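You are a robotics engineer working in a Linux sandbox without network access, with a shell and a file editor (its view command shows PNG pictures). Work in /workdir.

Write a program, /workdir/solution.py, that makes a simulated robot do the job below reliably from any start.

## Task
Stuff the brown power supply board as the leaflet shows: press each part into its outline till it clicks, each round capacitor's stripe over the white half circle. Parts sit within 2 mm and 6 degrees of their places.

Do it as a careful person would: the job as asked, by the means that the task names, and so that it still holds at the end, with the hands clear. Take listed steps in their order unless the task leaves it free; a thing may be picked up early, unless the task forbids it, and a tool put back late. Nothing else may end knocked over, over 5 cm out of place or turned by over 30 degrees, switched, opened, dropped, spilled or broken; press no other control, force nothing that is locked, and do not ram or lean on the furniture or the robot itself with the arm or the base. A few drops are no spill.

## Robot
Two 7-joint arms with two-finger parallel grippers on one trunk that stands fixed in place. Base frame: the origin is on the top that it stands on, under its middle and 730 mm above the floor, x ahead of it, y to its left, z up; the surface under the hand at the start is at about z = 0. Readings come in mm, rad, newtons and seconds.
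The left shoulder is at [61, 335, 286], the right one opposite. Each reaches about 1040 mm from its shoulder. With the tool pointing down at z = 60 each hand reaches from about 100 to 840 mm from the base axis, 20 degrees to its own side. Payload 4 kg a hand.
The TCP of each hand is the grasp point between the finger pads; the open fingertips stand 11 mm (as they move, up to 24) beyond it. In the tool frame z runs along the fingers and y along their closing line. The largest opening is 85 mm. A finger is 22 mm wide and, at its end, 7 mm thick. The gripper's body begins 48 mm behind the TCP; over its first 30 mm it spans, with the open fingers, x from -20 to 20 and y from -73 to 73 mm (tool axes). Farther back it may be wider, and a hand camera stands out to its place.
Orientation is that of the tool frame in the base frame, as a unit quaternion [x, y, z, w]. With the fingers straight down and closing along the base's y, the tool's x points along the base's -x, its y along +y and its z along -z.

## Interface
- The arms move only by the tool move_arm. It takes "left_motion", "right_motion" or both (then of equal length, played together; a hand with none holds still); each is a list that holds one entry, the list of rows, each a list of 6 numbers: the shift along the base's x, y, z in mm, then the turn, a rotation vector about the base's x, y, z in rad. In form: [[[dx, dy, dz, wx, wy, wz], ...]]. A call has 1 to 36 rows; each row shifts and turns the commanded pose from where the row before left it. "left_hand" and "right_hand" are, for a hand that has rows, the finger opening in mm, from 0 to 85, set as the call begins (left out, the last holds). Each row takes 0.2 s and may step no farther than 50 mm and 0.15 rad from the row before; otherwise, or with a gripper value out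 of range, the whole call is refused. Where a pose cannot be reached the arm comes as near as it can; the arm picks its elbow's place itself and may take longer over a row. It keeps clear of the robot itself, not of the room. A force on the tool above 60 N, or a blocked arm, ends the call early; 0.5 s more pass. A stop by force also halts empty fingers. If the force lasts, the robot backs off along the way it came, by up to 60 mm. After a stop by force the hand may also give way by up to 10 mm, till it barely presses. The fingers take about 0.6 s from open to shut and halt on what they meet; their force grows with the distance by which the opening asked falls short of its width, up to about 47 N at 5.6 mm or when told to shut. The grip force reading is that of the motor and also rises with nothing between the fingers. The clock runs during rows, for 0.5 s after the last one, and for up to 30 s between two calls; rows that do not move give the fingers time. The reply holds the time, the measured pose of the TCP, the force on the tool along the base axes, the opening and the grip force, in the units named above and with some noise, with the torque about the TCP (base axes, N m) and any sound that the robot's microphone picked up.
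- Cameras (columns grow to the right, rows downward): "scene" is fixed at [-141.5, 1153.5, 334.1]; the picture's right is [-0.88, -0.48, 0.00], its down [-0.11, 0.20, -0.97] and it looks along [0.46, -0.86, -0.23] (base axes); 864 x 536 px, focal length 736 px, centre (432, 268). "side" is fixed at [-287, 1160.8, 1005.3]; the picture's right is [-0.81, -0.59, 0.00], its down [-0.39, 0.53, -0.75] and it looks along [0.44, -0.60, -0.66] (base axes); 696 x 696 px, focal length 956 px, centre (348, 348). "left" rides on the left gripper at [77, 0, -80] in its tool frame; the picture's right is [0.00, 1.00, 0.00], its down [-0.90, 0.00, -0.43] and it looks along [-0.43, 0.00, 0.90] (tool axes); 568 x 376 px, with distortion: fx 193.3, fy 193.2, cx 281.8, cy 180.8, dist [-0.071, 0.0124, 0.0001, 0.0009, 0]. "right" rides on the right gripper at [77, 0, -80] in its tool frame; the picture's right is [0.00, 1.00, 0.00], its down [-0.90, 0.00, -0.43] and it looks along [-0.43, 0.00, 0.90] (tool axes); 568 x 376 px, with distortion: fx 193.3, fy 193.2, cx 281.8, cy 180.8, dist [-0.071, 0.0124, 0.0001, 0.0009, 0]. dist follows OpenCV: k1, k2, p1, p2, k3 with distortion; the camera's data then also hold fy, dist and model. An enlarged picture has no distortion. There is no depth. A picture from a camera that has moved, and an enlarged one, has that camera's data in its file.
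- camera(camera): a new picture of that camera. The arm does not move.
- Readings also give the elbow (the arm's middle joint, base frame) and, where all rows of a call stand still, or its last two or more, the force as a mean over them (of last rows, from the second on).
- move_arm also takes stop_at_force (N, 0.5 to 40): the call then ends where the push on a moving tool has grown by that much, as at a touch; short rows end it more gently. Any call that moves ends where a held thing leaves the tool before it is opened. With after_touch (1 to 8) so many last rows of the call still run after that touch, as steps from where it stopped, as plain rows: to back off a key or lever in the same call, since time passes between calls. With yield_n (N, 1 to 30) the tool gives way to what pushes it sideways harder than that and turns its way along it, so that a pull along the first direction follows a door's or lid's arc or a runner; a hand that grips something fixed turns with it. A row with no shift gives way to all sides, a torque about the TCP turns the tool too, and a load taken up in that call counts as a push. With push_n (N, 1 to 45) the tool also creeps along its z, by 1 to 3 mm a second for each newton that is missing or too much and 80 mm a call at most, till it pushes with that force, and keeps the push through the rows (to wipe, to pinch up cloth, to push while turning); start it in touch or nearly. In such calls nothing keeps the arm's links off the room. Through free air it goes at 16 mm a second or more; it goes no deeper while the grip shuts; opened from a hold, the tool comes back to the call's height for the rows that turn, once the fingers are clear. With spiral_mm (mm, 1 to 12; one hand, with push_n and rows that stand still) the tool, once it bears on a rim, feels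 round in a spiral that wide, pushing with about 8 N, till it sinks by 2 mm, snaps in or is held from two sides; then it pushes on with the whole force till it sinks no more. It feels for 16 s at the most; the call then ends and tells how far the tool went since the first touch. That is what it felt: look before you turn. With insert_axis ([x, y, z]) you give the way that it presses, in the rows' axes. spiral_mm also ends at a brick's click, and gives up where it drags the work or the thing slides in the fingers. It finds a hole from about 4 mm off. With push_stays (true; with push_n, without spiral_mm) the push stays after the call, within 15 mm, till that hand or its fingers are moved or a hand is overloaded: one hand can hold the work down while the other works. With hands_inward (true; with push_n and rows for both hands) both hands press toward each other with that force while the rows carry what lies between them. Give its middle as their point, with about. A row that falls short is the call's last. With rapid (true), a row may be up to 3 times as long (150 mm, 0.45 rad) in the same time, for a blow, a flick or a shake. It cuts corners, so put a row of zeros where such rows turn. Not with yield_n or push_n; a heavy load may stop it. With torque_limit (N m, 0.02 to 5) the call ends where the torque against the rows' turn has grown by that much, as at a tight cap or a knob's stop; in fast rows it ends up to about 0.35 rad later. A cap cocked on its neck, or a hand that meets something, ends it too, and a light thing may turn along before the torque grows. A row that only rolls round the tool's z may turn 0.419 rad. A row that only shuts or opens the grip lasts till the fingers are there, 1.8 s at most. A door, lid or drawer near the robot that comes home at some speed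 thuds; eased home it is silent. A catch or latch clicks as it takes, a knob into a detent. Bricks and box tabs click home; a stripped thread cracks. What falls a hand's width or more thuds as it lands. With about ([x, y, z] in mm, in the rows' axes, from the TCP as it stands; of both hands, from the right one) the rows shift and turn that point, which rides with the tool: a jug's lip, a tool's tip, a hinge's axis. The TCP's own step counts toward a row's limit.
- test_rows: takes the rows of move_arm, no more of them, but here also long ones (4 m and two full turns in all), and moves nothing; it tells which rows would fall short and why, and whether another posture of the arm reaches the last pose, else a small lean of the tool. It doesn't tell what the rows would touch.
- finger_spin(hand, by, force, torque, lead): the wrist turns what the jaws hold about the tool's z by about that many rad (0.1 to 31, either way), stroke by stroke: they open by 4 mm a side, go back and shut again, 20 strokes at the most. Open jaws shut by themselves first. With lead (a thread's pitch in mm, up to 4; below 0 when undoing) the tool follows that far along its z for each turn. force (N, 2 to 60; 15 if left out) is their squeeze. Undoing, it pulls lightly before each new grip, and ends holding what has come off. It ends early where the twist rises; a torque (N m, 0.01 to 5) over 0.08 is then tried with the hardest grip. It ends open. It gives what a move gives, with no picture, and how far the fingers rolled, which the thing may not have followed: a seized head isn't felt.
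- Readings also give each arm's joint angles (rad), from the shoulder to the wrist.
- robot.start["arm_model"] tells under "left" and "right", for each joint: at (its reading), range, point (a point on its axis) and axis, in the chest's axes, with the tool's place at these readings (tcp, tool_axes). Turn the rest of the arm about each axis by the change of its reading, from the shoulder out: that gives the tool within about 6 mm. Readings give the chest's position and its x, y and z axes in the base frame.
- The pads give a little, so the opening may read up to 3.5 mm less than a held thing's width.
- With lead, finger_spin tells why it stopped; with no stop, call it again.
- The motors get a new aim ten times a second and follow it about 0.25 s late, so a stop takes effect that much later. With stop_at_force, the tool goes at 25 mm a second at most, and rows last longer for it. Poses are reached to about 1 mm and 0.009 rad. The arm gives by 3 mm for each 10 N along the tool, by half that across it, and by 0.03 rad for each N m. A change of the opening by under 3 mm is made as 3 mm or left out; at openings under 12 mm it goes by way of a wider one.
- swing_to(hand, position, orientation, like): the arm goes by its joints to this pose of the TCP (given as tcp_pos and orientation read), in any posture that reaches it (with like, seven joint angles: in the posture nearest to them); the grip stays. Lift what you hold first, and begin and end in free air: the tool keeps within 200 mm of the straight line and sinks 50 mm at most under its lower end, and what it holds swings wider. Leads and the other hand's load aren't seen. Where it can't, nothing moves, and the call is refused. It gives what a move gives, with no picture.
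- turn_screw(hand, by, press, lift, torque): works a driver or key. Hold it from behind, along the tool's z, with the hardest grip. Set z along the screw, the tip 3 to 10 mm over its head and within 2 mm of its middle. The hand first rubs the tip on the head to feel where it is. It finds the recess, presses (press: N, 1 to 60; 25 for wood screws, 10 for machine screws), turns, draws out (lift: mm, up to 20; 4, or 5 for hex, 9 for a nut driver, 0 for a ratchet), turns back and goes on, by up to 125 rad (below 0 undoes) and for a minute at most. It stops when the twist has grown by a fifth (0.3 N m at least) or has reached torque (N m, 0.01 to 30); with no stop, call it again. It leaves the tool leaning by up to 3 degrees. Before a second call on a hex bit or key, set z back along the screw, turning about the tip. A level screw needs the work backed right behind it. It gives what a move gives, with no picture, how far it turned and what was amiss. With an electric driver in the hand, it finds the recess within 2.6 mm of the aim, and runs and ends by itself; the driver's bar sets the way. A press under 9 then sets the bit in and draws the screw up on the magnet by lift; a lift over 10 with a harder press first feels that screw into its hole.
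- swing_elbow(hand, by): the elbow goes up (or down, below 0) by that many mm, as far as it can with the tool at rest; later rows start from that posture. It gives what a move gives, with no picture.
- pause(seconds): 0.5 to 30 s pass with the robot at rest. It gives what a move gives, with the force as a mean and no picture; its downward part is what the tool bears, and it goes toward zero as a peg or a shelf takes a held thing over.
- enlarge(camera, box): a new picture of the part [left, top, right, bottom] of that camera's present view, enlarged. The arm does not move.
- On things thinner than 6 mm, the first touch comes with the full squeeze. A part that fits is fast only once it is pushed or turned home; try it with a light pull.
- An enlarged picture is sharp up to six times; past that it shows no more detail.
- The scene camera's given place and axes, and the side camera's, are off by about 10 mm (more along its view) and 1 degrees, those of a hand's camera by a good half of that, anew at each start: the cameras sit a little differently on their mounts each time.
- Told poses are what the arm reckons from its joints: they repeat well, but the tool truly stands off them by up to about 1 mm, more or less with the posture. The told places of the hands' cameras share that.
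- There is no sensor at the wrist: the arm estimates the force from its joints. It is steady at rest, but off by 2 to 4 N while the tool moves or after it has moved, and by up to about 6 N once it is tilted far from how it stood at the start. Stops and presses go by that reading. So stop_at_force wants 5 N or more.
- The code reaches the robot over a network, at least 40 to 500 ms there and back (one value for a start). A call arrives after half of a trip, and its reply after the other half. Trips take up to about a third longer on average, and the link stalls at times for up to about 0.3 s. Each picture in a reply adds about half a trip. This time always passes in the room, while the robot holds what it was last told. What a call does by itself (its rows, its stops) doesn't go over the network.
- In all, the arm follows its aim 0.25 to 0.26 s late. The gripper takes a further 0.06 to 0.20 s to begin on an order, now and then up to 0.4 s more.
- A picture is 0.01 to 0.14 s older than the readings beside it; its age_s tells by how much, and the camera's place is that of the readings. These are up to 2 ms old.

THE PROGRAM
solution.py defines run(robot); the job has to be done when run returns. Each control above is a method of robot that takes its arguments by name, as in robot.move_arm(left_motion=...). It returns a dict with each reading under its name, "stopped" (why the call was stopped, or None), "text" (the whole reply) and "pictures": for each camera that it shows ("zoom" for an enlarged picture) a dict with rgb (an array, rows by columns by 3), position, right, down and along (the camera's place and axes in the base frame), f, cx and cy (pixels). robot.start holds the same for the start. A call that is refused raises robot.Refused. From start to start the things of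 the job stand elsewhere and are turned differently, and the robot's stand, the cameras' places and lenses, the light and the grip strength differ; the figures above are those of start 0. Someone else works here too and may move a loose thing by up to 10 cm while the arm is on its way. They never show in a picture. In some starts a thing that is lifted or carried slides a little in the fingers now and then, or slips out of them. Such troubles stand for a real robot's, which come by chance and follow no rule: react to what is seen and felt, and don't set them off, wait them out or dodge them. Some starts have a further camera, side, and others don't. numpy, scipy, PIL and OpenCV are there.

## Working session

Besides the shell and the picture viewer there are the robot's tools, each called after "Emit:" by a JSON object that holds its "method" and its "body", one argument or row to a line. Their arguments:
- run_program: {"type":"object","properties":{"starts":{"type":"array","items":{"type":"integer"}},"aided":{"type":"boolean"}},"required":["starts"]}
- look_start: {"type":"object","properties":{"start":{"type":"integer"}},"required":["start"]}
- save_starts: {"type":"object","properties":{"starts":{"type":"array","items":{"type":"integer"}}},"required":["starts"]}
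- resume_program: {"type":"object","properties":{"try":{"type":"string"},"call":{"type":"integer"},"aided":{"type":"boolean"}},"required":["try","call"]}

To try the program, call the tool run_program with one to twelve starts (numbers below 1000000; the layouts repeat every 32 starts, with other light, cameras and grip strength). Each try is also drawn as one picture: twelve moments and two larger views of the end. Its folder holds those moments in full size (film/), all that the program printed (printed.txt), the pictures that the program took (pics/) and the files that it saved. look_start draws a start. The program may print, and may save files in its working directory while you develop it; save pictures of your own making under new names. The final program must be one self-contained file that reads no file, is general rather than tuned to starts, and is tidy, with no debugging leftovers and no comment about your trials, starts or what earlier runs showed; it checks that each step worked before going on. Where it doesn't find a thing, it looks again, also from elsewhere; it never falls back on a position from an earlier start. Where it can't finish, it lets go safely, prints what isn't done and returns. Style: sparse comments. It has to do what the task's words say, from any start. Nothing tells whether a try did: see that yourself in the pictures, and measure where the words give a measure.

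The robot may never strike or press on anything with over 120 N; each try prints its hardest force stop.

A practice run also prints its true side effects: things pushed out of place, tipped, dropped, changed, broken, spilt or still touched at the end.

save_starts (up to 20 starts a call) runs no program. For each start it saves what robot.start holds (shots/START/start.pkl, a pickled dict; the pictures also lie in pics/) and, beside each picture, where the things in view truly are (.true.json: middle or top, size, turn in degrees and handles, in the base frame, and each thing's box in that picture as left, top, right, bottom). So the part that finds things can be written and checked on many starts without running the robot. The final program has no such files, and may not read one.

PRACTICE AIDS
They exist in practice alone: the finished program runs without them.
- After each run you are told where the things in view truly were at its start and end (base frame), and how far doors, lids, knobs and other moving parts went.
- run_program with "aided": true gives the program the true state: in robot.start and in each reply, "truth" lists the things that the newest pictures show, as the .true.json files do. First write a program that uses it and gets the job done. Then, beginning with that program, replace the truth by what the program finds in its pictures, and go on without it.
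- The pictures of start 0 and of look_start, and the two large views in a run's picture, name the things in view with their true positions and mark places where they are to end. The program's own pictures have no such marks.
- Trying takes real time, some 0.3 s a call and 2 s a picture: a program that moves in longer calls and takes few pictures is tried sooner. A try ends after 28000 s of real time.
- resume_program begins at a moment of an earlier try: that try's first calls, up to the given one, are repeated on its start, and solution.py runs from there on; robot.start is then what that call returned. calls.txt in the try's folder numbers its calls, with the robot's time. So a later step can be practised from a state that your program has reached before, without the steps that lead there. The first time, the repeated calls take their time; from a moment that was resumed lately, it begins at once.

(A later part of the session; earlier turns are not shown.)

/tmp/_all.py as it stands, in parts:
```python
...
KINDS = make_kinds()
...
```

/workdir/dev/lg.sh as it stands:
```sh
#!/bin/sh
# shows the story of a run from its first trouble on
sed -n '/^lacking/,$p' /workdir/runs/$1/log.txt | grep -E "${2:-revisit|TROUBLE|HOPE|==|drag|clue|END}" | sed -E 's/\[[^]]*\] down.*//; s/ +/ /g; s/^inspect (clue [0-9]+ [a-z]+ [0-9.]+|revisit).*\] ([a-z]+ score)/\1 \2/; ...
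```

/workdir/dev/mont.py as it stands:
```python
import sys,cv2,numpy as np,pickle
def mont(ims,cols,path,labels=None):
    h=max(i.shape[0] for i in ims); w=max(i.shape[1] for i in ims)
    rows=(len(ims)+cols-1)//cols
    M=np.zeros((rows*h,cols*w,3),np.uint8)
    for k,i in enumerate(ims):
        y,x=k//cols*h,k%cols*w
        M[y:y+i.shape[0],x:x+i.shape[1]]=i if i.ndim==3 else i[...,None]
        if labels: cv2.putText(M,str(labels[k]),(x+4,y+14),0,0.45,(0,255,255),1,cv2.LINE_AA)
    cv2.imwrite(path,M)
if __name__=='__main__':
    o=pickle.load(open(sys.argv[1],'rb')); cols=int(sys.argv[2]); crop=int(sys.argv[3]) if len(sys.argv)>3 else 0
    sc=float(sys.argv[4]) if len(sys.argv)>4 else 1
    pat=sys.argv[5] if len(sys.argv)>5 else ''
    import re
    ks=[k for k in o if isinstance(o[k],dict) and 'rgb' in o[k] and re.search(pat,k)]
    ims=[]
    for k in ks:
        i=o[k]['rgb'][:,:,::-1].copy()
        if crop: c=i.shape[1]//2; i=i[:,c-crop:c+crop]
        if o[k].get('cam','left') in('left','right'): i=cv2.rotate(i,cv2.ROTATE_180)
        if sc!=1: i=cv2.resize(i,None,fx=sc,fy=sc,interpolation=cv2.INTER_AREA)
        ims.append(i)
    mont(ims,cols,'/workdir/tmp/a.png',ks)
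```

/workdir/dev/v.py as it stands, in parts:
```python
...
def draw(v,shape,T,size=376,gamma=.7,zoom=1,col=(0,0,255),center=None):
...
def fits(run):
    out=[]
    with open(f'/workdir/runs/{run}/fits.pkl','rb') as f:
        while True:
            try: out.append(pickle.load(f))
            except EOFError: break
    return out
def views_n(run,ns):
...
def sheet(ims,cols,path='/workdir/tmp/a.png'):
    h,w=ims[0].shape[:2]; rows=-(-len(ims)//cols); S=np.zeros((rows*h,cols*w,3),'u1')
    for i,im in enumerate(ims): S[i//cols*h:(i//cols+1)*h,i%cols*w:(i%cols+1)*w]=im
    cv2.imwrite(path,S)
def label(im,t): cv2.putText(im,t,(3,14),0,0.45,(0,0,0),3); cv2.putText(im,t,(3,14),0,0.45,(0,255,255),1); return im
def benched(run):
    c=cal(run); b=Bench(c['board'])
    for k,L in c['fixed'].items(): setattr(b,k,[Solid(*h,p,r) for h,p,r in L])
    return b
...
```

Emit:
{"method": "run_program", "body": {
  "starts": [52,72,73,74,75,76,77,78,79,82,84,85]
}}

```text
start 52: the program ran to its end; ended at 3523 s after 1712 calls; force stops 0; side effects: none; picture: runs/039_start52/film.png
truly, at the start (base frame, mm): short white header middle [388.0, 162.0, 5.0], turned -22.0 degrees; long cream header middle [221.0, 576.0, 19.0], turned 73.0 degrees; blue relay middle [503.0, 530.0, 10.0], turned 164.0 degrees; yellow block capacitor middle [545.0, -126.0, 6.0], turned -25.0 degrees; yellow block capacitor middle [361.0, 704.0, 6.0], turned 171.0 degrees; red dipped capacitor middle [407.0, 669.0, 6.0], turned -125.0 degrees; red dipped capacitor middle [427.0, 444.0, 6.0], turned 8.0 degrees; black round capacitor middle [352.0, 100.0, 6.0], turned 56.0 degrees; black round capacitor middle [290.0, 143.0, 6.0], turned -1.0 degrees; green round capacitor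 middle [424.0, 289.0, 8.0], turned -24.0 degrees; green round capacitor middle [150.0, 445.0, 8.0], turned 33.0 degrees; green round capacitor middle [213.0, 51.0, 8.0], turned 119.0 degrees; copper line choke middle [203.0, 265.0, 9.0], turned 93.0 degrees; copper line choke middle [472.0, 369.0, 9.0], turned 173.0 degrees; small teal transformer middle [472.0, 224.0, 10.0], turned -135.0 degrees; large yellow transformer middle [598.0, -107.0, 17.0], turned -71.0 degrees
truly, at the end (base frame, mm): short white header middle [379.0, 418.0, 34.0], turned -90.0 degrees; long cream header middle [261.0, 213.0, 34.0], turned -90.0 degrees; blue relay middle [327.0, 414.0, 36.0], turned -90.0 degrees; yellow block capacitor middle [379.0, 382.0, 38.0], turned -91.0 degrees; yellow block capacitor middle [327.0, 376.0, 38.0], turned 90.0 degrees; red dipped capacitor middle [269.0, 412.0, 37.0], turned -90.0 degrees; red dipped capacitor middle [269.0, 328.0, 37.0], turned 90.0 degrees; black round capacitor middle [265.0, 255.0, 38.0], turned -90.0 degrees; black round capacitor middle [303.0, 242.0, 38.0], turned -90.0 degrees; green round capacitor middle [303.0, 207.0, 41.0], turned -90.0 degrees; green round capacitor middle [339.0, 207.0, 41.0], turned -90.0 degrees; green round capacitor middle [339.0, 242.0, 41.0], turned -90.0 degrees; copper line choke middle [377.0, 341.0, 40.0], turned -90.0 degrees; copper line choke middle [327.0, 336.0, 40.0], turned 90.0 degrees; small teal transformer middle [269.0, 290.0, 38.0], turned -90.0 degrees; large yellow transformer middle [324.0, 287.0, 43.0], turned -90.0 degrees
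All parts are seated.

start 72: the program ran to its end; ended at 3565 s after 1789 calls; force stops 0; side effects: none; picture: runs/039_start72/film.png
truly, at the start (base frame, mm): short white header middle [430.0, 12.0, 7.0], turned 30.0 degrees; long cream header middle [190.0, 307.0, 5.0], turned -77.0 degrees; blue relay middle [201.0, 413.0, 8.0], turned 97.0 degrees; yellow block capacitor middle [146.0, 137.0, 6.0], turned 98.0 degrees; yellow block capacitor middle [587.0, 562.0, 6.0], turned 99.0 degrees; red dipped capacitor middle [542.0, 578.0, 6.0], turned -170.0 degrees; red dipped capacitor middle [474.0, 221.0, 6.0], turned 67.0 degrees; black round capacitor middle [302.0, -176.0, 6.0], turned -131.0 degrees; black round capacitor middle [94.0, 202.0, 6.0], turned -177.0 degrees; green round capacitor middle [417.0, 640.0, 8.0], turned -58.0 degrees; green round capacitor middle [281.0, 625.0, 8.0], turned -45.0 degrees; green round capacitor middle [255.0, 138.0, 8.0], turned 180.0 degrees; copper line choke middle [233.0, 451.0, 14.0], turned -157.0 degrees; copper line choke middle [167.0, 511.0, 9.0], turned 66.0 degrees; small teal transformer middle [199.0, -101.0, 10.0], turned 176.0 degrees; large yellow transformer middle [328.0, 59.0, 17.0], turned -142.0 degrees
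truly, at the end (base frame, mm): short white header middle [379.0, 418.0, 34.0], turned -90.0 degrees; long cream header middle [261.0, 213.0, 34.0], turned -89.0 degrees; blue relay middle [327.0, 414.0, 36.0], turned -90.0 degrees; yellow block capacitor middle [379.0, 382.0, 38.0], turned 91.0 degrees; yellow block capacitor middle [327.0, 376.0, 38.0], turned -90.0 degrees; red dipped capacitor middle [269.0, 328.0, 37.0], turned 90.0 degrees; red dipped capacitor middle [269.0, 412.0, 37.0], turned 89.0 degrees; black round capacitor middle [265.0, 255.0, 38.0], turned -90.0 degrees; black round capacitor middle [303.0, 242.0, 38.0], turned -91.0 degrees; green round capacitor middle [303.0, 207.0, 41.0], turned -90.0 degrees; green round capacitor middle [339.0, 207.0, 41.0], turned -91.0 degrees; green round capacitor middle [339.0, 242.0, 41.0], turned -90.0 degrees; copper line choke middle [327.0, 336.0, 40.0], turned -90.0 degrees; copper line choke middle [377.0, 341.0, 40.0], turned -90.0 degrees; small teal transformer middle [269.0, 290.0, 38.0], turned -90.0 degrees; large yellow transformer middle [324.0, 287.0, 43.0], turned -90.0 degrees
All parts are seated.

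start 73: the program ran to its end; ended at 3058 s after 1392 calls; force stops 0; side effects: none; picture: runs/039_start73/film.png
truly, at the start (base frame, mm): short white header middle [211.0, -190.0, 5.0], turned -116.0 degrees; long cream header middle [173.0, 439.0, 5.0], turned 103.0 degrees; blue relay middle [362.0, 626.0, 8.0], turned -28.0 degrees; yellow block capacitor middle [177.0, 221.0, 6.0], turned 20.0 degrees; yellow block capacitor middle [153.0, 334.0, 6.0], turned -103.0 degrees; red dipped capacitor middle [469.0, 319.0, 6.0], turned -151.0 degrees; red dipped capacitor middle [76.0, 554.0, 6.0], turned 96.0 degrees; black round capacitor middle [402.0, 160.0, 6.0], turned -34.0 degrees; black round capacitor middle [313.0, 56.0, 6.0], turned -87.0 degrees; green round capacitor middle [472.0, 664.0, 8.0], turned -4.0 degrees; green round capacitor middle [442.0, 651.0, 8.0], turned -88.0 degrees; green round capacitor middle [303.0, 170.0, 8.0], turned -178.0 degrees; copper line choke middle [464.0, 620.0, 13.0], turned 57.0 degrees; copper line choke middle [558.0, 551.0, 9.0], turned 50.0 degrees; small teal transformer middle [525.0, -147.0, 10.0], turned 7.0 degrees; large yellow transformer middle [407.0, 72.0, 17.0], turned 70.0 degrees
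truly, at the end (base frame, mm): short white header middle [379.0, 418.0, 34.0], turned -90.0 degrees; long cream header middle [261.0, 213.0, 34.0], turned 91.0 degrees; blue relay middle [327.0, 414.0, 36.0], turned -90.0 degrees; yellow block capacitor middle [327.0, 376.0, 38.0], turned 90.0 degrees; yellow block capacitor middle [379.0, 382.0, 38.0], turned 89.0 degrees; red dipped capacitor middle [269.0, 412.0, 37.0], turned 90.0 degrees; red dipped capacitor middle [269.0, 328.0, 37.0], turned 90.0 degrees; black round capacitor middle [265.0, 255.0, 38.0], turned -91.0 degrees; black round capacitor middle [303.0, 242.0, 38.0], turned -90.0 degrees; green round capacitor middle [339.0, 242.0, 41.0], turned -90.0 degrees; green round capacitor middle [339.0, 207.0, 41.0], turned -90.0 degrees; green round capacitor middle [303.0, 207.0, 41.0], turned -89.0 degrees; copper line choke middle [377.0, 341.0, 40.0], turned 90.0 degrees; copper line choke middle [327.0, 336.0, 40.0], turned -90.0 degrees; small teal transformer middle [269.0, 290.0, 38.0], turned -90.0 degrees; large yellow transformer middle [324.0, 287.0, 43.0], turned -90.0 degrees
All parts are seated.

start 74: the program ran to its end; ended at 3599 s after 1797 calls; force stops 1, the hardest at 66 N; side effects: none; picture: runs/039_start74/film.png
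truly, at the start (base frame, mm): short white header middle [179.0, -170.0, 5.0], turned -42.0 degrees; long cream header middle [363.0, 585.0, 5.0], turned 137.0 degrees; blue relay middle [432.0, 553.0, 8.0], turned 7.0 degrees; yellow block capacitor middle [664.0, -218.0, 6.0], turned -97.0 degrees; yellow block capacitor middle [246.0, 561.0, 6.0], turned -161.0 degrees; red dipped capacitor middle [341.0, 515.0, 10.0], turned 171.0 degrees; red dipped capacitor middle [564.0, 412.0, 6.0], turned 13.0 degrees; black round capacitor middle [406.0, -40.0, 6.0], turned 72.0 degrees; black round capacitor middle [365.0, 63.0, 6.0], turned -178.0 degrees; green round capacitor middle [423.0, 258.0, 8.0], turned -1.0 degrees; green round capacitor middle [207.0, 362.0, 8.0], turned 95.0 degrees; green round capacitor middle [417.0, -267.0, 8.0], turned -66.0 degrees; copper line choke middle [177.0, 435.0, 9.0], turned 86.0 degrees; copper line choke middle [191.0, 285.0, 9.0], turned 158.0 degrees; small teal transformer middle [502.0, -121.0, 12.0], turned -90.0 degrees; large yellow transformer middle [460.0, 37.0, 17.0], turned -67.0 degrees
truly, at the end (base frame, mm): short white header middle [379.0, 318.0, 34.0], turned -90.0 degrees; long cream header middle [261.0, 113.0, 34.0], turned 90.0 degrees; blue relay middle [327.0, 314.0, 36.0], turned -91.0 degrees; yellow block capacitor middle [327.0, 276.0, 38.0], turned 90.0 degrees; yellow block capacitor middle [379.0, 282.0, 38.0], turned 90.0 degrees; red dipped capacitor middle [269.0, 228.0, 37.0], turned 90.0 degrees; red dipped capacitor middle [269.0, 312.0, 37.0], turned 90.0 degrees; black round capacitor middle [303.0, 142.0, 38.0], turned -90.0 degrees; black round capacitor middle [265.0,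 155.0, 38.0], turned -91.0 degrees; green round capacitor middle [303.0, 107.0, 41.0], turned -91.0 degrees; green round capacitor middle [339.0, 107.0, 41.0], turned -90.0 degrees; green round capacitor middle [339.0, 142.0, 41.0], turned -90.0 degrees; copper line choke middle [327.0, 236.0, 40.0], turned -90.0 degrees; copper line choke middle [377.0, 241.0, 40.0], turned 90.0 degrees; small teal transformer middle [269.0, 190.0, 38.0], turned -91.0 degrees; large yellow transformer middle [324.0, 187.0, 43.0], turned -90.0 degrees
All parts are seated.

start 75: the program ran to its end; ended at 2853 s after 1486 calls; force stops 0; side effects: none; picture: runs/039_start75/film.png
truly, at the start (base frame, mm): short white header middle [601.0, 75.0, 5.0], turned -148.0 degrees; long cream header middle [629.0, 604.0, 5.0], turned 71.0 degrees; blue relay middle [203.0, 612.0, 8.0], turned 19.0 degrees; yellow block capacitor middle [446.0, 221.0, 6.0], turned 85.0 degrees; yellow block capacitor middle [211.0, 417.0, 6.0], turned 28.0 degrees; red dipped capacitor middle [395.0, 766.0, 6.0], turned 130.0 degrees; red dipped capacitor middle [582.0, 644.0, 6.0], turned -36.0 degrees; black round capacitor middle [259.0, 271.0, 6.0], turned 6.0 degrees; black round capacitor middle [278.0, 229.0, 6.0], turned -120.0 degrees; green round capacitor middle [587.0, 612.0, 8.0], turned 178.0 degrees; green round capacitor middle [291.0, 757.0, 8.0], turned 27.0 degrees; green round capacitor middle [329.0, 125.0, 8.0], turned -108.0 degrees; copper line choke middle [163.0, 724.0, 9.0], turned -83.0 degrees; copper line choke middle [449.0, 474.0, 9.0], turned -140.0 degrees; small teal transformer middle [433.0, 120.0, 10.0], turned 37.0 degrees; large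 yellow transformer middle [421.0, -96.0, 17.0], turned -113.0 degrees
truly, at the end (base frame, mm): short white header middle [379.0, 518.0, 34.0], turned -90.0 degrees; long cream header middle [261.0, 313.0, 34.0], turned 91.0 degrees; blue relay middle [327.0, 514.0, 36.0], turned -90.0 degrees; yellow block capacitor middle [379.0, 482.0, 38.0], turned -91.0 degrees; yellow block capacitor middle [327.0, 476.0, 38.0], turned -91.0 degrees; red dipped capacitor middle [269.0, 512.0, 37.0], turned -90.0 degrees; red dipped capacitor middle [269.0, 428.0, 37.0], turned 90.0 degrees; black round capacitor middle [265.0, 355.0, 38.0], turned -91.0 degrees; black round capacitor middle [303.0, 342.0, 38.0], turned -90.0 degrees; green round capacitor middle [303.0, 307.0, 41.0], turned -90.0 degrees; green round capacitor middle [339.0, 307.0, 41.0], turned -90.0 degrees; green round capacitor middle [339.0, 342.0, 41.0], turned -90.0 degrees; copper line choke middle [327.0, 436.0, 40.0], turned 90.0 degrees; copper line choke middle [377.0, 441.0, 40.0], turned 91.0 degrees; small teal transformer middle [269.0, 390.0, 38.0], turned -91.0 degrees; large yellow transformer middle [324.0, 387.0, 43.0], turned -90.0 degrees
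All parts are seated.

start 76: the program ran to its end; ended at 2889 s after 1476 calls; force stops 0; side effects: none; picture: runs/039_start76/film.png
truly, at the start (base frame, mm): short white header middle [408.0, 13.0, 5.0], turned 3.0 degrees; long cream header middle [100.0, 579.0, 5.0], turned -127.0 degrees; blue relay middle [152.0, 511.0, 8.0], turned -49.0 degrees; yellow block capacitor middle [508.0, -78.0, 6.0], turned 90.0 degrees; yellow block capacitor middle [299.0, 630.0, 6.0], turned -165.0 degrees; red dipped capacitor middle [404.0, 216.0, 6.0], turned 22.0 degrees; red dipped capacitor middle [426.0, 307.0, 6.0], turned 14.0 degrees; black round capacitor middle [126.0, -92.0, 6.0], turned -6.0 degrees; black round capacitor middle [191.0, -229.0, 6.0], turned -11.0 degrees; green round capacitor middle [164.0, 232.0, 8.0], turned -106.0 degrees; green round capacitor middle [358.0, 589.0, 8.0], turned 2.0 degrees; green round capacitor middle [252.0, -23.0, 8.0], turned 152.0 degrees; copper line choke middle [194.0, 618.0, 9.0], turned -177.0 degrees; copper line choke middle [395.0, 395.0, 9.0], turned -174.0 degrees; small teal transformer middle [383.0, 144.0, 11.0], turned 15.0 degrees; large yellow transformer middle [297.0, 72.0, 17.0], turned 42.0 degrees
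truly, at the end (base frame, mm): short white header middle [329.0, 368.0, 34.0], turned -91.0 degrees; long cream header middle [211.0, 163.0, 34.0], turned 89.0 degrees; blue relay middle [277.0, 364.0, 36.0], turned -91.0 degrees; yellow block capacitor middle [329.0, 332.0, 38.0], turned 91.0 degrees; yellow block capacitor middle [277.0, 326.0, 38.0], turned 90.0 degrees; red dipped capacitor middle [219.0, 278.0, 37.0], turned -90.0 degrees; red dipped capacitor middle [219.0, 362.0, 37.0], turned 90.0 degrees; black round capacitor middle [215.0, 205.0, 38.0], turned -90.0 degrees; black round capacitor middle [253.0, 192.0, 38.0], turned -89.0 degrees; green round capacitor middle [253.0, 157.0, 41.0], turned -90.0 degrees; green round capacitor middle [289.0, 157.0, 41.0], turned -90.0 degrees; green round capacitor middle [289.0, 192.0, 41.0], turned -89.0 degrees; copper line choke middle [327.0, 291.0, 40.0], turned -90.0 degrees; copper line choke middle [277.0, 286.0, 40.0], turned -90.0 degrees; small teal transformer middle [219.0, 240.0, 38.0], turned -90.0 degrees; large yellow transformer middle [274.0, 237.0, 43.0], turned -90.0 degrees
All parts are seated.

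start 77: the program ran to its end; ended at 3570 s after 1684 calls; force stops 0; side effects: none; picture: runs/039_start77/film.png
truly, at the start (base frame, mm): short white header middle [51.0, 204.0, 5.0], turned 80.0 degrees; long cream header middle [60.0, 567.0, 5.0], turned -92.0 degrees; blue relay middle [501.0, 478.0, 8.0], turned 44.0 degrees; yellow block capacitor middle [367.0, -241.0, 6.0], turned 113.0 degrees; yellow block capacitor middle [502.0, 560.0, 6.0], turned -132.0 degrees; red dipped capacitor middle [436.0, 269.0, 6.0], turned -36.0 degrees; red dipped capacitor middle [-22.0, 417.0, 6.0], turned 164.0 degrees; black round capacitor middle [112.0, -83.0, 6.0], turned -51.0 degrees; black round capacitor middle [109.0, 56.0, 6.0], turned 14.0 degrees; green round capacitor middle [136.0, 165.0, 8.0], turned -83.0 degrees; green round capacitor middle [407.0, 393.0, 8.0], turned 84.0 degrees; green round capacitor middle [409.0, 11.0, 8.0], turned -57.0 degrees; copper line choke middle [153.0, 380.0, 9.0], turned 111.0 degrees; copper line choke middle [454.0, 433.0, 13.0], turned -14.0 degrees; small teal transformer middle [215.0, 88.0, 10.0], turned -115.0 degrees; large yellow transformer middle [373.0, 69.0, 17.0], turned 69.0 degrees
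truly, at the end (base frame, mm): short white header middle [329.0, 368.0, 34.0], turned -91.0 degrees; long cream header middle [211.0, 163.0, 34.0], turned 90.0 degrees; blue relay middle [277.0, 364.0, 36.0], turned -90.0 degrees; yellow block capacitor middle [329.0, 332.0, 38.0], turned 89.0 degrees; yellow block capacitor middle [277.0, 326.0, 38.0], turned 90.0 degrees; red dipped capacitor middle [219.0, 362.0, 37.0], turned 90.0 degrees; red dipped capacitor middle [219.0, 278.0, 37.0], turned 90.0 degrees; black round capacitor middle [253.0, 192.0, 38.0], turned -90.0 degrees; black round capacitor middle [215.0, 205.0, 38.0], turned -90.0 degrees; green round capacitor middle [289.0, 157.0, 41.0], turned -90.0 degrees; green round capacitor middle [253.0, 157.0, 41.0], turned -91.0 degrees; green round capacitor middle [289.0, 192.0, 41.0], turned -90.0 degrees; copper line choke middle [277.0, 286.0, 40.0], turned 90.0 degrees; copper line choke middle [327.0, 291.0, 40.0], turned 90.0 degrees; small teal transformer middle [219.0, 240.0, 38.0], turned -90.0 degrees; large yellow transformer middle [274.0, 237.0, 43.0], turned -90.0 degrees
All parts are seated.

start 78: the program ran to its end; ended at 2914 s after 1454 calls; force stops 0; side effects: none; picture: runs/039_start78/film.png
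truly, at the start (base frame, mm): short white header middle [73.0, 24.0, 5.0], turned -31.0 degrees; long cream header middle [401.0, 762.0, 6.0], turned 179.0 degrees; blue relay middle [168.0, 461.0, 8.0], turned -82.0 degrees; yellow block capacitor middle [126.0, 235.0, 6.0], turned -146.0 degrees; yellow block capacitor middle [89.0, 563.0, 6.0], turned -106.0 degrees; red dipped capacitor middle [416.0, 564.0, 6.0], turned 97.0 degrees; red dipped capacitor middle [497.0, 747.0, 6.0], turned -34.0 degrees; black round capacitor middle [347.0, 195.0, 6.0], turned 69.0 degrees; black round capacitor middle [477.0, 159.0, 6.0], turned 126.0 degrees; green round capacitor middle [320.0, 794.0, 8.0], turned 115.0 degrees; green round capacitor middle [509.0, 698.0, 8.0], turned -147.0 degrees; green round capacitor middle [196.0, 270.0, 8.0], turned -90.0 degrees; copper line choke middle [405.0, 519.0, 9.0], turned 152.0 degrees; copper line choke middle [276.0, 777.0, 9.0], turned -95.0 degrees; small teal transformer middle [156.0, 153.0, 10.0], turned -115.0 degrees; large yellow transformer middle [415.0, 255.0, 17.0], turned -149.0 degrees
truly, at the end (base frame, mm): short white header middle [329.0, 568.0, 34.0], turned -90.0 degrees; long cream header middle [211.0, 363.0, 34.0], turned 90.0 degrees; blue relay middle [277.0, 564.0, 36.0], turned -90.0 degrees; yellow block capacitor middle [329.0, 532.0, 38.0], turned -90.0 degrees; yellow block capacitor middle [277.0, 526.0, 38.0], turned -89.0 degrees; red dipped capacitor middle [219.0, 478.0, 37.0], turned 90.0 degrees; red dipped capacitor middle [219.0, 562.0, 37.0], turned -90.0 degrees; black round capacitor middle [253.0, 392.0, 38.0], turned -90.0 degrees; black round capacitor middle [215.0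, 405.0, 38.0], turned -90.0 degrees; green round capacitor middle [289.0, 392.0, 41.0], turned -89.0 degrees; green round capacitor middle [289.0, 357.0, 41.0], turned -90.0 degrees; green round capacitor middle [253.0, 357.0, 41.0], turned -90.0 degrees; copper line choke middle [327.0, 491.0, 40.0], turned -90.0 degrees; copper line choke middle [277.0, 486.0, 40.0], turned -90.0 degrees; small teal transformer middle [219.0, 440.0, 38.0], turned -90.0 degrees; large yellow transformer middle [274.0, 437.0, 43.0], turned -90.0 degrees
All parts are seated.

start 79: the program ran to its end; ended at 3237 s after 1581 calls; force stops 0; side effects: none; picture: runs/039_start79/film.png
truly, at the start (base frame, mm): short white header middle [473.0, 60.0, 5.0], turned -10.0 degrees; long cream header middle [427.0, 615.0, 5.0], turned 66.0 degrees; blue relay middle [349.0, 569.0, 8.0], turned 129.0 degrees; yellow block capacitor middle [596.0, -88.0, 6.0], turned 156.0 degrees; yellow block capacitor middle [155.0, 255.0, 6.0], turned -110.0 degrees; red dipped capacitor middle [474.0, 396.0, 6.0], turned -93.0 degrees; red dipped capacitor middle [569.0, 520.0, 6.0], turned 75.0 degrees; black round capacitor middle [68.0, 139.0, 6.0], turned -114.0 degrees; black round capacitor middle [659.0, -10.0, 6.0], turned -35.0 degrees; green round capacitor middle [189.0, 423.0, 8.0], turned -132.0 degrees; green round capacitor middle [438.0, 590.0, 8.0], turned -88.0 degrees; green round capacitor middle [227.0, -11.0, 8.0], turned 10.0 degrees; copper line choke middle [316.0, 618.0, 9.0], turned -52.0 degrees; copper line choke middle [431.0, 203.0, 9.0], turned 160.0 degrees; small teal transformer middle [257.0, -219.0, 10.0], turned -176.0 degrees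; large yellow transformer middle [400.0, 107.0, 17.0], turned -21.0 degrees
truly, at the end (base frame, mm): short white header middle [379.0, 368.0, 34.0], turned -90.0 degrees; long cream header middle [261.0, 163.0, 34.0], turned -90.0 degrees; blue relay middle [327.0, 364.0, 36.0], turned -90.0 degrees; yellow block capacitor middle [379.0, 332.0, 38.0], turned -90.0 degrees; yellow block capacitor middle [327.0, 326.0, 38.0], turned -89.0 degrees; red dipped capacitor middle [269.0, 278.0, 37.0], turned 91.0 degrees; red dipped capacitor middle [269.0, 362.0, 37.0], turned -89.0 degrees; black round capacitor middle [303.0, 192.0, 38.0], turned -89.0 degrees; black round capacitor middle [265.0, 205.0, 38.0], turned -90.0 degrees; green round capacitor middle [339.0, 157.0, 41.0], turned -90.0 degrees; green round capacitor middle [339.0, 192.0, 41.0], turned -90.0 degrees; green round capacitor middle [303.0, 157.0, 41.0], turned -90.0 degrees; copper line choke middle [377.0, 291.0, 40.0], turned -90.0 degrees; copper line choke middle [327.0, 286.0, 40.0], turned 90.0 degrees; small teal transformer middle [269.0, 240.0, 38.0], turned -90.0 degrees; large yellow transformer middle [324.0, 237.0, 43.0], turned -90.0 degrees
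All parts are seated.

start 82: the program ran to its end; ended at 2852 s after 1356 calls; force stops 0; side effects: none; picture: runs/039_start82/film.png
truly, at the start (base frame, mm): short white header middle [421.0, 289.0, 5.0], turned 142.0 degrees; long cream header middle [411.0, 674.0, 5.0], turned -155.0 degrees; blue relay middle [362.0, 452.0, 8.0], turned -178.0 degrees; yellow block capacitor middle [140.0, 147.0, 6.0], turned -135.0 degrees; yellow block capacitor middle [167.0, 552.0, 6.0], turned 74.0 degrees; red dipped capacitor middle [267.0, 573.0, 23.0], turned -41.0 degrees; red dipped capacitor middle [462.0, 238.0, 6.0], turned 88.0 degrees; black round capacitor middle [374.0, -151.0, 9.0], turned -68.0 degrees; black round capacitor middle [589.0, -55.0, 6.0], turned -135.0 degrees; green round capacitor middle [148.0, 404.0, 8.0], turned 7.0 degrees; green round capacitor middle [196.0, 400.0, 8.0], turned -63.0 degrees; green round capacitor middle [222.0, 157.0, 8.0], turned -50.0 degrees; copper line choke middle [456.0, 406.0, 9.0], turned -175.0 degrees; copper line choke middle [349.0, 632.0, 9.0], turned 124.0 degrees; small teal transformer middle [366.0, 157.0, 10.0], turned -51.0 degrees; large yellow transformer middle [348.0, 83.0, 17.0], turned -134.0 degrees
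truly, at the end (base frame, mm): short white header middle [379.0, 418.0, 34.0], turned -90.0 degrees; long cream header middle [261.0, 213.0, 34.0], turned 90.0 degrees; blue relay middle [327.0, 414.0, 36.0], turned -91.0 degrees; yellow block capacitor middle [327.0, 376.0, 38.0], turned -90.0 degrees; yellow block capacitor middle [379.0, 382.0, 38.0], turned -91.0 degrees; red dipped capacitor middle [269.0, 328.0, 37.0], turned 90.0 degrees; red dipped capacitor middle [269.0, 412.0, 37.0], turned 90.0 degrees; black round capacitor middle [265.0, 255.0, 38.0], turned -91.0 degrees; black round capacitor middle [303.0, 242.0, 38.0], turned -89.0 degrees; green round capacitor middle [303.0, 207.0, 41.0], turned -90.0 degrees; green round capacitor middle [339.0, 242.0, 41.0], turned -90.0 degrees; green round capacitor middle [339.0, 207.0, 41.0], turned -91.0 degrees; copper line choke middle [377.0, 341.0, 40.0], turned 90.0 degrees; copper line choke middle [327.0, 336.0, 40.0], turned -90.0 degrees; small teal transformer middle [269.0, 290.0, 38.0], turned -90.0 degrees; large yellow transformer middle [324.0, 287.0, 43.0], turned -90.0 degrees
All parts are seated.

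start 84: the program ran to its end; ended at 3508 s after 1705 calls; force stops 0; side effects: none; picture: runs/039_start84/film.png
truly, at the start (base frame, mm): short white header middle [388.0, 162.0, 5.0], turned -22.0 degrees; long cream header middle [221.0, 576.0, 19.0], turned 73.0 degrees; blue relay middle [503.0, 529.0, 10.0], turned 164.0 degrees; yellow block capacitor middle [545.0, -127.0, 6.0], turned -25.0 degrees; yellow block capacitor middle [362.0, 704.0, 6.0], turned 171.0 degrees; red dipped capacitor middle [408.0, 669.0, 6.0], turned -125.0 degrees; red dipped capacitor middle [427.0, 444.0, 6.0], turned 8.0 degrees; black round capacitor middle [352.0, 99.0, 6.0], turned 56.0 degrees; black round capacitor middle [290.0, 143.0, 6.0], turned -1.0 degrees; green round capacitor middle [425.0, 289.0, 8.0], turned -24.0 degrees; green round capacitor middle [150.0, 445.0, 8.0], turned 33.0 degrees; green round capacitor middle [213.0, 51.0, 8.0], turned 118.0 degrees; copper line choke middle [203.0, 265.0, 9.0], turned 93.0 degrees; copper line choke middle [472.0, 369.0, 9.0], turned 173.0 degrees; small teal transformer middle [472.0, 224.0, 10.0], turned -135.0 degrees; large yellow transformer middle [598.0, -108.0, 17.0], turned -71.0 degrees
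truly, at the end (base frame, mm): short white header middle [379.0, 418.0, 34.0], turned 90.0 degrees; long cream header middle [261.0, 213.0, 34.0], turned -90.0 degrees; blue relay middle [327.0, 414.0, 36.0], turned -90.0 degrees; yellow block capacitor middle [379.0, 382.0, 38.0], turned -90.0 degrees; yellow block capacitor middle [327.0, 376.0, 38.0], turned 91.0 degrees; red dipped capacitor middle [269.0, 412.0, 37.0], turned -90.0 degrees; red dipped capacitor middle [269.0, 328.0, 37.0], turned 90.0 degrees; black round capacitor middle [303.0, 242.0, 38.0], turned -90.0 degrees; black round capacitor middle [265.0, 255.0, 38.0], turned -88.0 degrees; green round capacitor middle [303.0, 207.0, 41.0], turned -90.0 degrees; green round capacitor middle [339.0, 207.0, 41.0], turned -90.0 degrees; green round capacitor middle [339.0, 242.0, 41.0], turned -90.0 degrees; copper line choke middle [327.0, 336.0, 40.0], turned -90.0 degrees; copper line choke middle [377.0, 341.0, 40.0], turned -90.0 degrees; small teal transformer middle [269.0, 290.0, 38.0], turned -90.0 degrees; large yellow transformer middle [324.0, 287.0, 43.0], turned -90.0 degrees
All parts are seated.

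start 85: the program ran to its end; ended at 3363 s after 1650 calls; force stops 0; side effects: none; picture: runs/039_start85/film.png
truly, at the start (base frame, mm): short white header middle [69.0, 59.0, 5.0], turned -93.0 degrees; long cream header middle [104.0, 530.0, 5.0], turned 27.0 degrees; blue relay middle [336.0, 617.0, 8.0], turned -59.0 degrees; yellow block capacitor middle [188.0, 18.0, 6.0], turned 120.0 degrees; yellow block capacitor middle [390.0, 260.0, 6.0], turned -45.0 degrees; red dipped capacitor middle [177.0, 627.0, 6.0], turned 178.0 degrees; red dipped capacitor middle [189.0, 402.0, 7.0], turned 159.0 degrees; black round capacitor middle [405.0, -4.0, 6.0], turned 164.0 degrees; black round capacitor middle [262.0, 109.0, 6.0], turned -121.0 degrees; green round capacitor middle [185.0, 595.0, 8.0], turned 125.0 degrees; green round capacitor middle [400.0, 402.0, 8.0], turned -177.0 degrees; green round capacitor middle [473.0, -198.0, 8.0], turned -104.0 degrees; copper line choke middle [449.0, 581.0, 9.0], turned 121.0 degrees; copper line choke middle [367.0, 572.0, 9.0], turned -171.0 degrees; small teal transformer middle [272.0, 44.0, 10.0], turned 129.0 degrees; large yellow transformer middle [393.0, 59.0, 17.0], turned -167.0 degrees
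truly, at the end (base frame, mm): short white header middle [329.0, 368.0, 34.0], turned -90.0 degrees; long cream header middle [211.0, 163.0, 34.0], turned 90.0 degrees; blue relay middle [277.0, 364.0, 36.0], turned -89.0 degrees; yellow block capacitor middle [277.0, 326.0, 38.0], turned 90.0 degrees; yellow block capacitor middle [329.0, 332.0, 38.0], turned 89.0 degrees; red dipped capacitor middle [219.0, 362.0, 37.0], turned 90.0 degrees; red dipped capacitor middle [219.0, 278.0, 37.0], turned -90.0 degrees; black round capacitor middle [215.0, 205.0, 38.0], turned -90.0 degrees; black round capacitor middle [253.0, 192.0, 38.0], turned -91.0 degrees; green round capacitor middle [289.0, 157.0, 41.0], turned -89.0 degrees; green round capacitor middle [253.0, 157.0, 41.0], turned -91.0 degrees; green round capacitor middle [289.0, 192.0, 41.0], turned -90.0 degrees; copper line choke middle [327.0, 291.0, 40.0], turned 90.0 degrees; copper line choke middle [277.0, 286.0, 40.0], turned 90.0 degrees; small teal transformer middle [219.0, 240.0, 38.0], turned -89.0 degrees; large yellow transformer middle [274.0, 237.0, 43.0], turned -90.0 degrees
All parts are seated.
```

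```bash
cd /workdir && for d in runs/039_*; do s=${d#runs/}; echo "--- $s: drops $(grep -c '^drop' $d/log.txt) spirals $(grep -c '^spiral' $d/log.txt) unclicked $(grep -c '^seated False' $d/log.txt)"; dev/lg.sh $s "TROUBLE|HOPE|drag|EXC|seated False" | cut -c1-110; done; grep -n -B6 -A3 -E "force|overload" runs/039_start74/trace.txt | grep -v "stop_at_force" | head -5; grep -n -E "60 N|above" runs/039_start74/trace.txt | cut -c1-400
```

```text
--- 039_start52: drops 20 spirals 11 unclicked 1
seated False score 1.34 lead 1.34 [-0.02 1.16 0.3 ] 0.5 twist -0.2 #414
TROUBLE 1016 a grip missed
TROUBLE 1074 the right arm was SLIP
TROUBLE 1168 the left arm was SLIP
TROUBLE 1325 the left arm was SLIP
TROUBLE 2403 a part does not lie as it did
TROUBLE 2676 the right arm was SLIP
TROUBLE 2962 the right arm was SLIP
--- 039_start72: drops 19 spirals 4 unclicked 0
TROUBLE 1440 the left arm was SLIP
TROUBLE 1907 the left arm was SLIP
TROUBLE 2740 the right arm was SLIP
TROUBLE 2908 the left arm was SLIP
TROUBLE 3085 a part does not lie as it did
TROUBLE 3285 the left arm was SLIP
--- 039_start73: drops 19 spirals 6 unclicked 0
TROUBLE 754 a grip missed
--- 039_start74: drops 19 spirals 10 unclicked 0
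TROUBLE 1837 the fingers met something
TROUBLE 1886 a part does not lie as it did
TROUBLE 1936 a part does not lie as it did
TROUBLE 1968 the right arm was SLIP
TROUBLE 2067 the right arm was SLIP
TROUBLE 2208 the right arm was SLIP
TROUBLE 2714 the right arm was SLIP
TROUBLE 3019 a part slipped out
TROUBLE 3122 a part slipped out
--- 039_start75: drops 19 spirals 6 unclicked 0
TROUBLE 1639 a part does not lie as it did
TROUBLE 2124 a grip missed
--- 039_start76: drops 19 spirals 6 unclicked 0
TROUBLE 983 the left arm was SLIP
TROUBLE 1082 the right arm was SLIP
TROUBLE 2059 the right arm was SLIP
--- 039_start77: drops 19 spirals 9 unclicked 0
TROUBLE 1067 the taking hand did not get hold
TROUBLE 1822 a grip missed
--- 039_start78: drops 19 spirals 4 unclicked 0
--- 039_start79: drops 19 spirals 4 unclicked 0
TROUBLE 680 a grip missed
TROUBLE 1342 the left arm was SLIP
TROUBLE 1454 the left arm was SLIP
TROUBLE 1832 a part does not lie as it did
TROUBLE 2391 the left arm was SLIP
TROUBLE 2662 the right arm was SLIP
--- 039_start82: drops 19 spirals 10 unclicked 1
seated False score 0.74 lead 0.74 [-0.31 -0.64 0.2 ] 0.1 twist 0.1 #1287
--- 039_start84: drops 19 spirals 7 unclicked 1
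TROUBLE 1611 the right arm was SLIP
TROUBLE 1715 the right arm was SLIP
TROUBLE 2157 a part does not lie as it did
TROUBLE 2873 a part slipped out
TROUBLE 3030 the other hand cannot take a part
TROUBLE 3036 the right hand does not get near: stopped in row 2 (right hand): the held thing left the tool; th
seated False score 1.05 lead 1.05 [-0.56 -0.34 0.2 ] 1.7 twist 0.0 #1534
TROUBLE 3229 the left arm was SLIP
TROUBLE 3357 a part cannot be seated as it is held
--- 039_start85: drops 19 spirals 4 unclicked 0
TROUBLE 816 a grip missed
TROUBLE 920 the right arm was SLIP
TROUBLE 1446 a part slipped out
TROUBLE 2749 a part slipped out
TROUBLE 3046 the left arm was SLIP
256-392 767.4 swing_to right 1 [0 0 0 0 0 0] {} [223.9, -145.1, 94.5] [0.9, -0.3, -1.1] 85.2 None []
257-393 768.5 pause left 1 [0 0 0 0 0 0] {'seconds': 0.5} [289.8, 542.6, 236.3] [-0.4, 2.2, 0.3] 85.2 None []
258-395 772.3 move_arm right 3 [ 0.   0.  25.5  0.   0.   0. ] {} [223.7, -145.5, 119.8] [1.2, -0.5, -1.8] 85.2 None []
259-396 773.9 move_arm left 1 [0. 0. 0. 0. 0. 0.] {'left_hand': 27.760000228881836} [289.8, 542.6, 236.3] [-0.5, 2.3, 0.1] 28.1 None []
260-397 777.9 swing_to left 1 [0 0 0 0 0 0] {} [431.2, 561.4, 97.6] [1.5, 3.0, -1.3] 28.1 None []
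```

```bash
cd /workdir && export OMP_NUM_THREADS=1 OPENBLAS_NUM_THREADS=1 && cat > dev/endcheck.py <<'E'
exec(open('/workdir/dev/v.py').read())
ims=[]
for d in sorted(glob.glob('/workdir/runs/%s_*'%sys.argv[1])):
    run=os.path.basename(d); b=benched(run); F=[f for f in fits(run) if f[0]=='seated']
    last=[f for f in F if f[2]=='brown'][-1:]+[f for f in F if f[2]=='sink'][-2:]
    V=views_n(run,[f[5][0][0] for f in last])
    for f in last:
        ims.append(label(draw(V[f[5][0][0]],KINDS[f[2]],f[6],size=215,zoom=0.95),run[4:]))
sheet(ims,6)
E
python3 dev/endcheck.py 039
```

```text
(no output)
```

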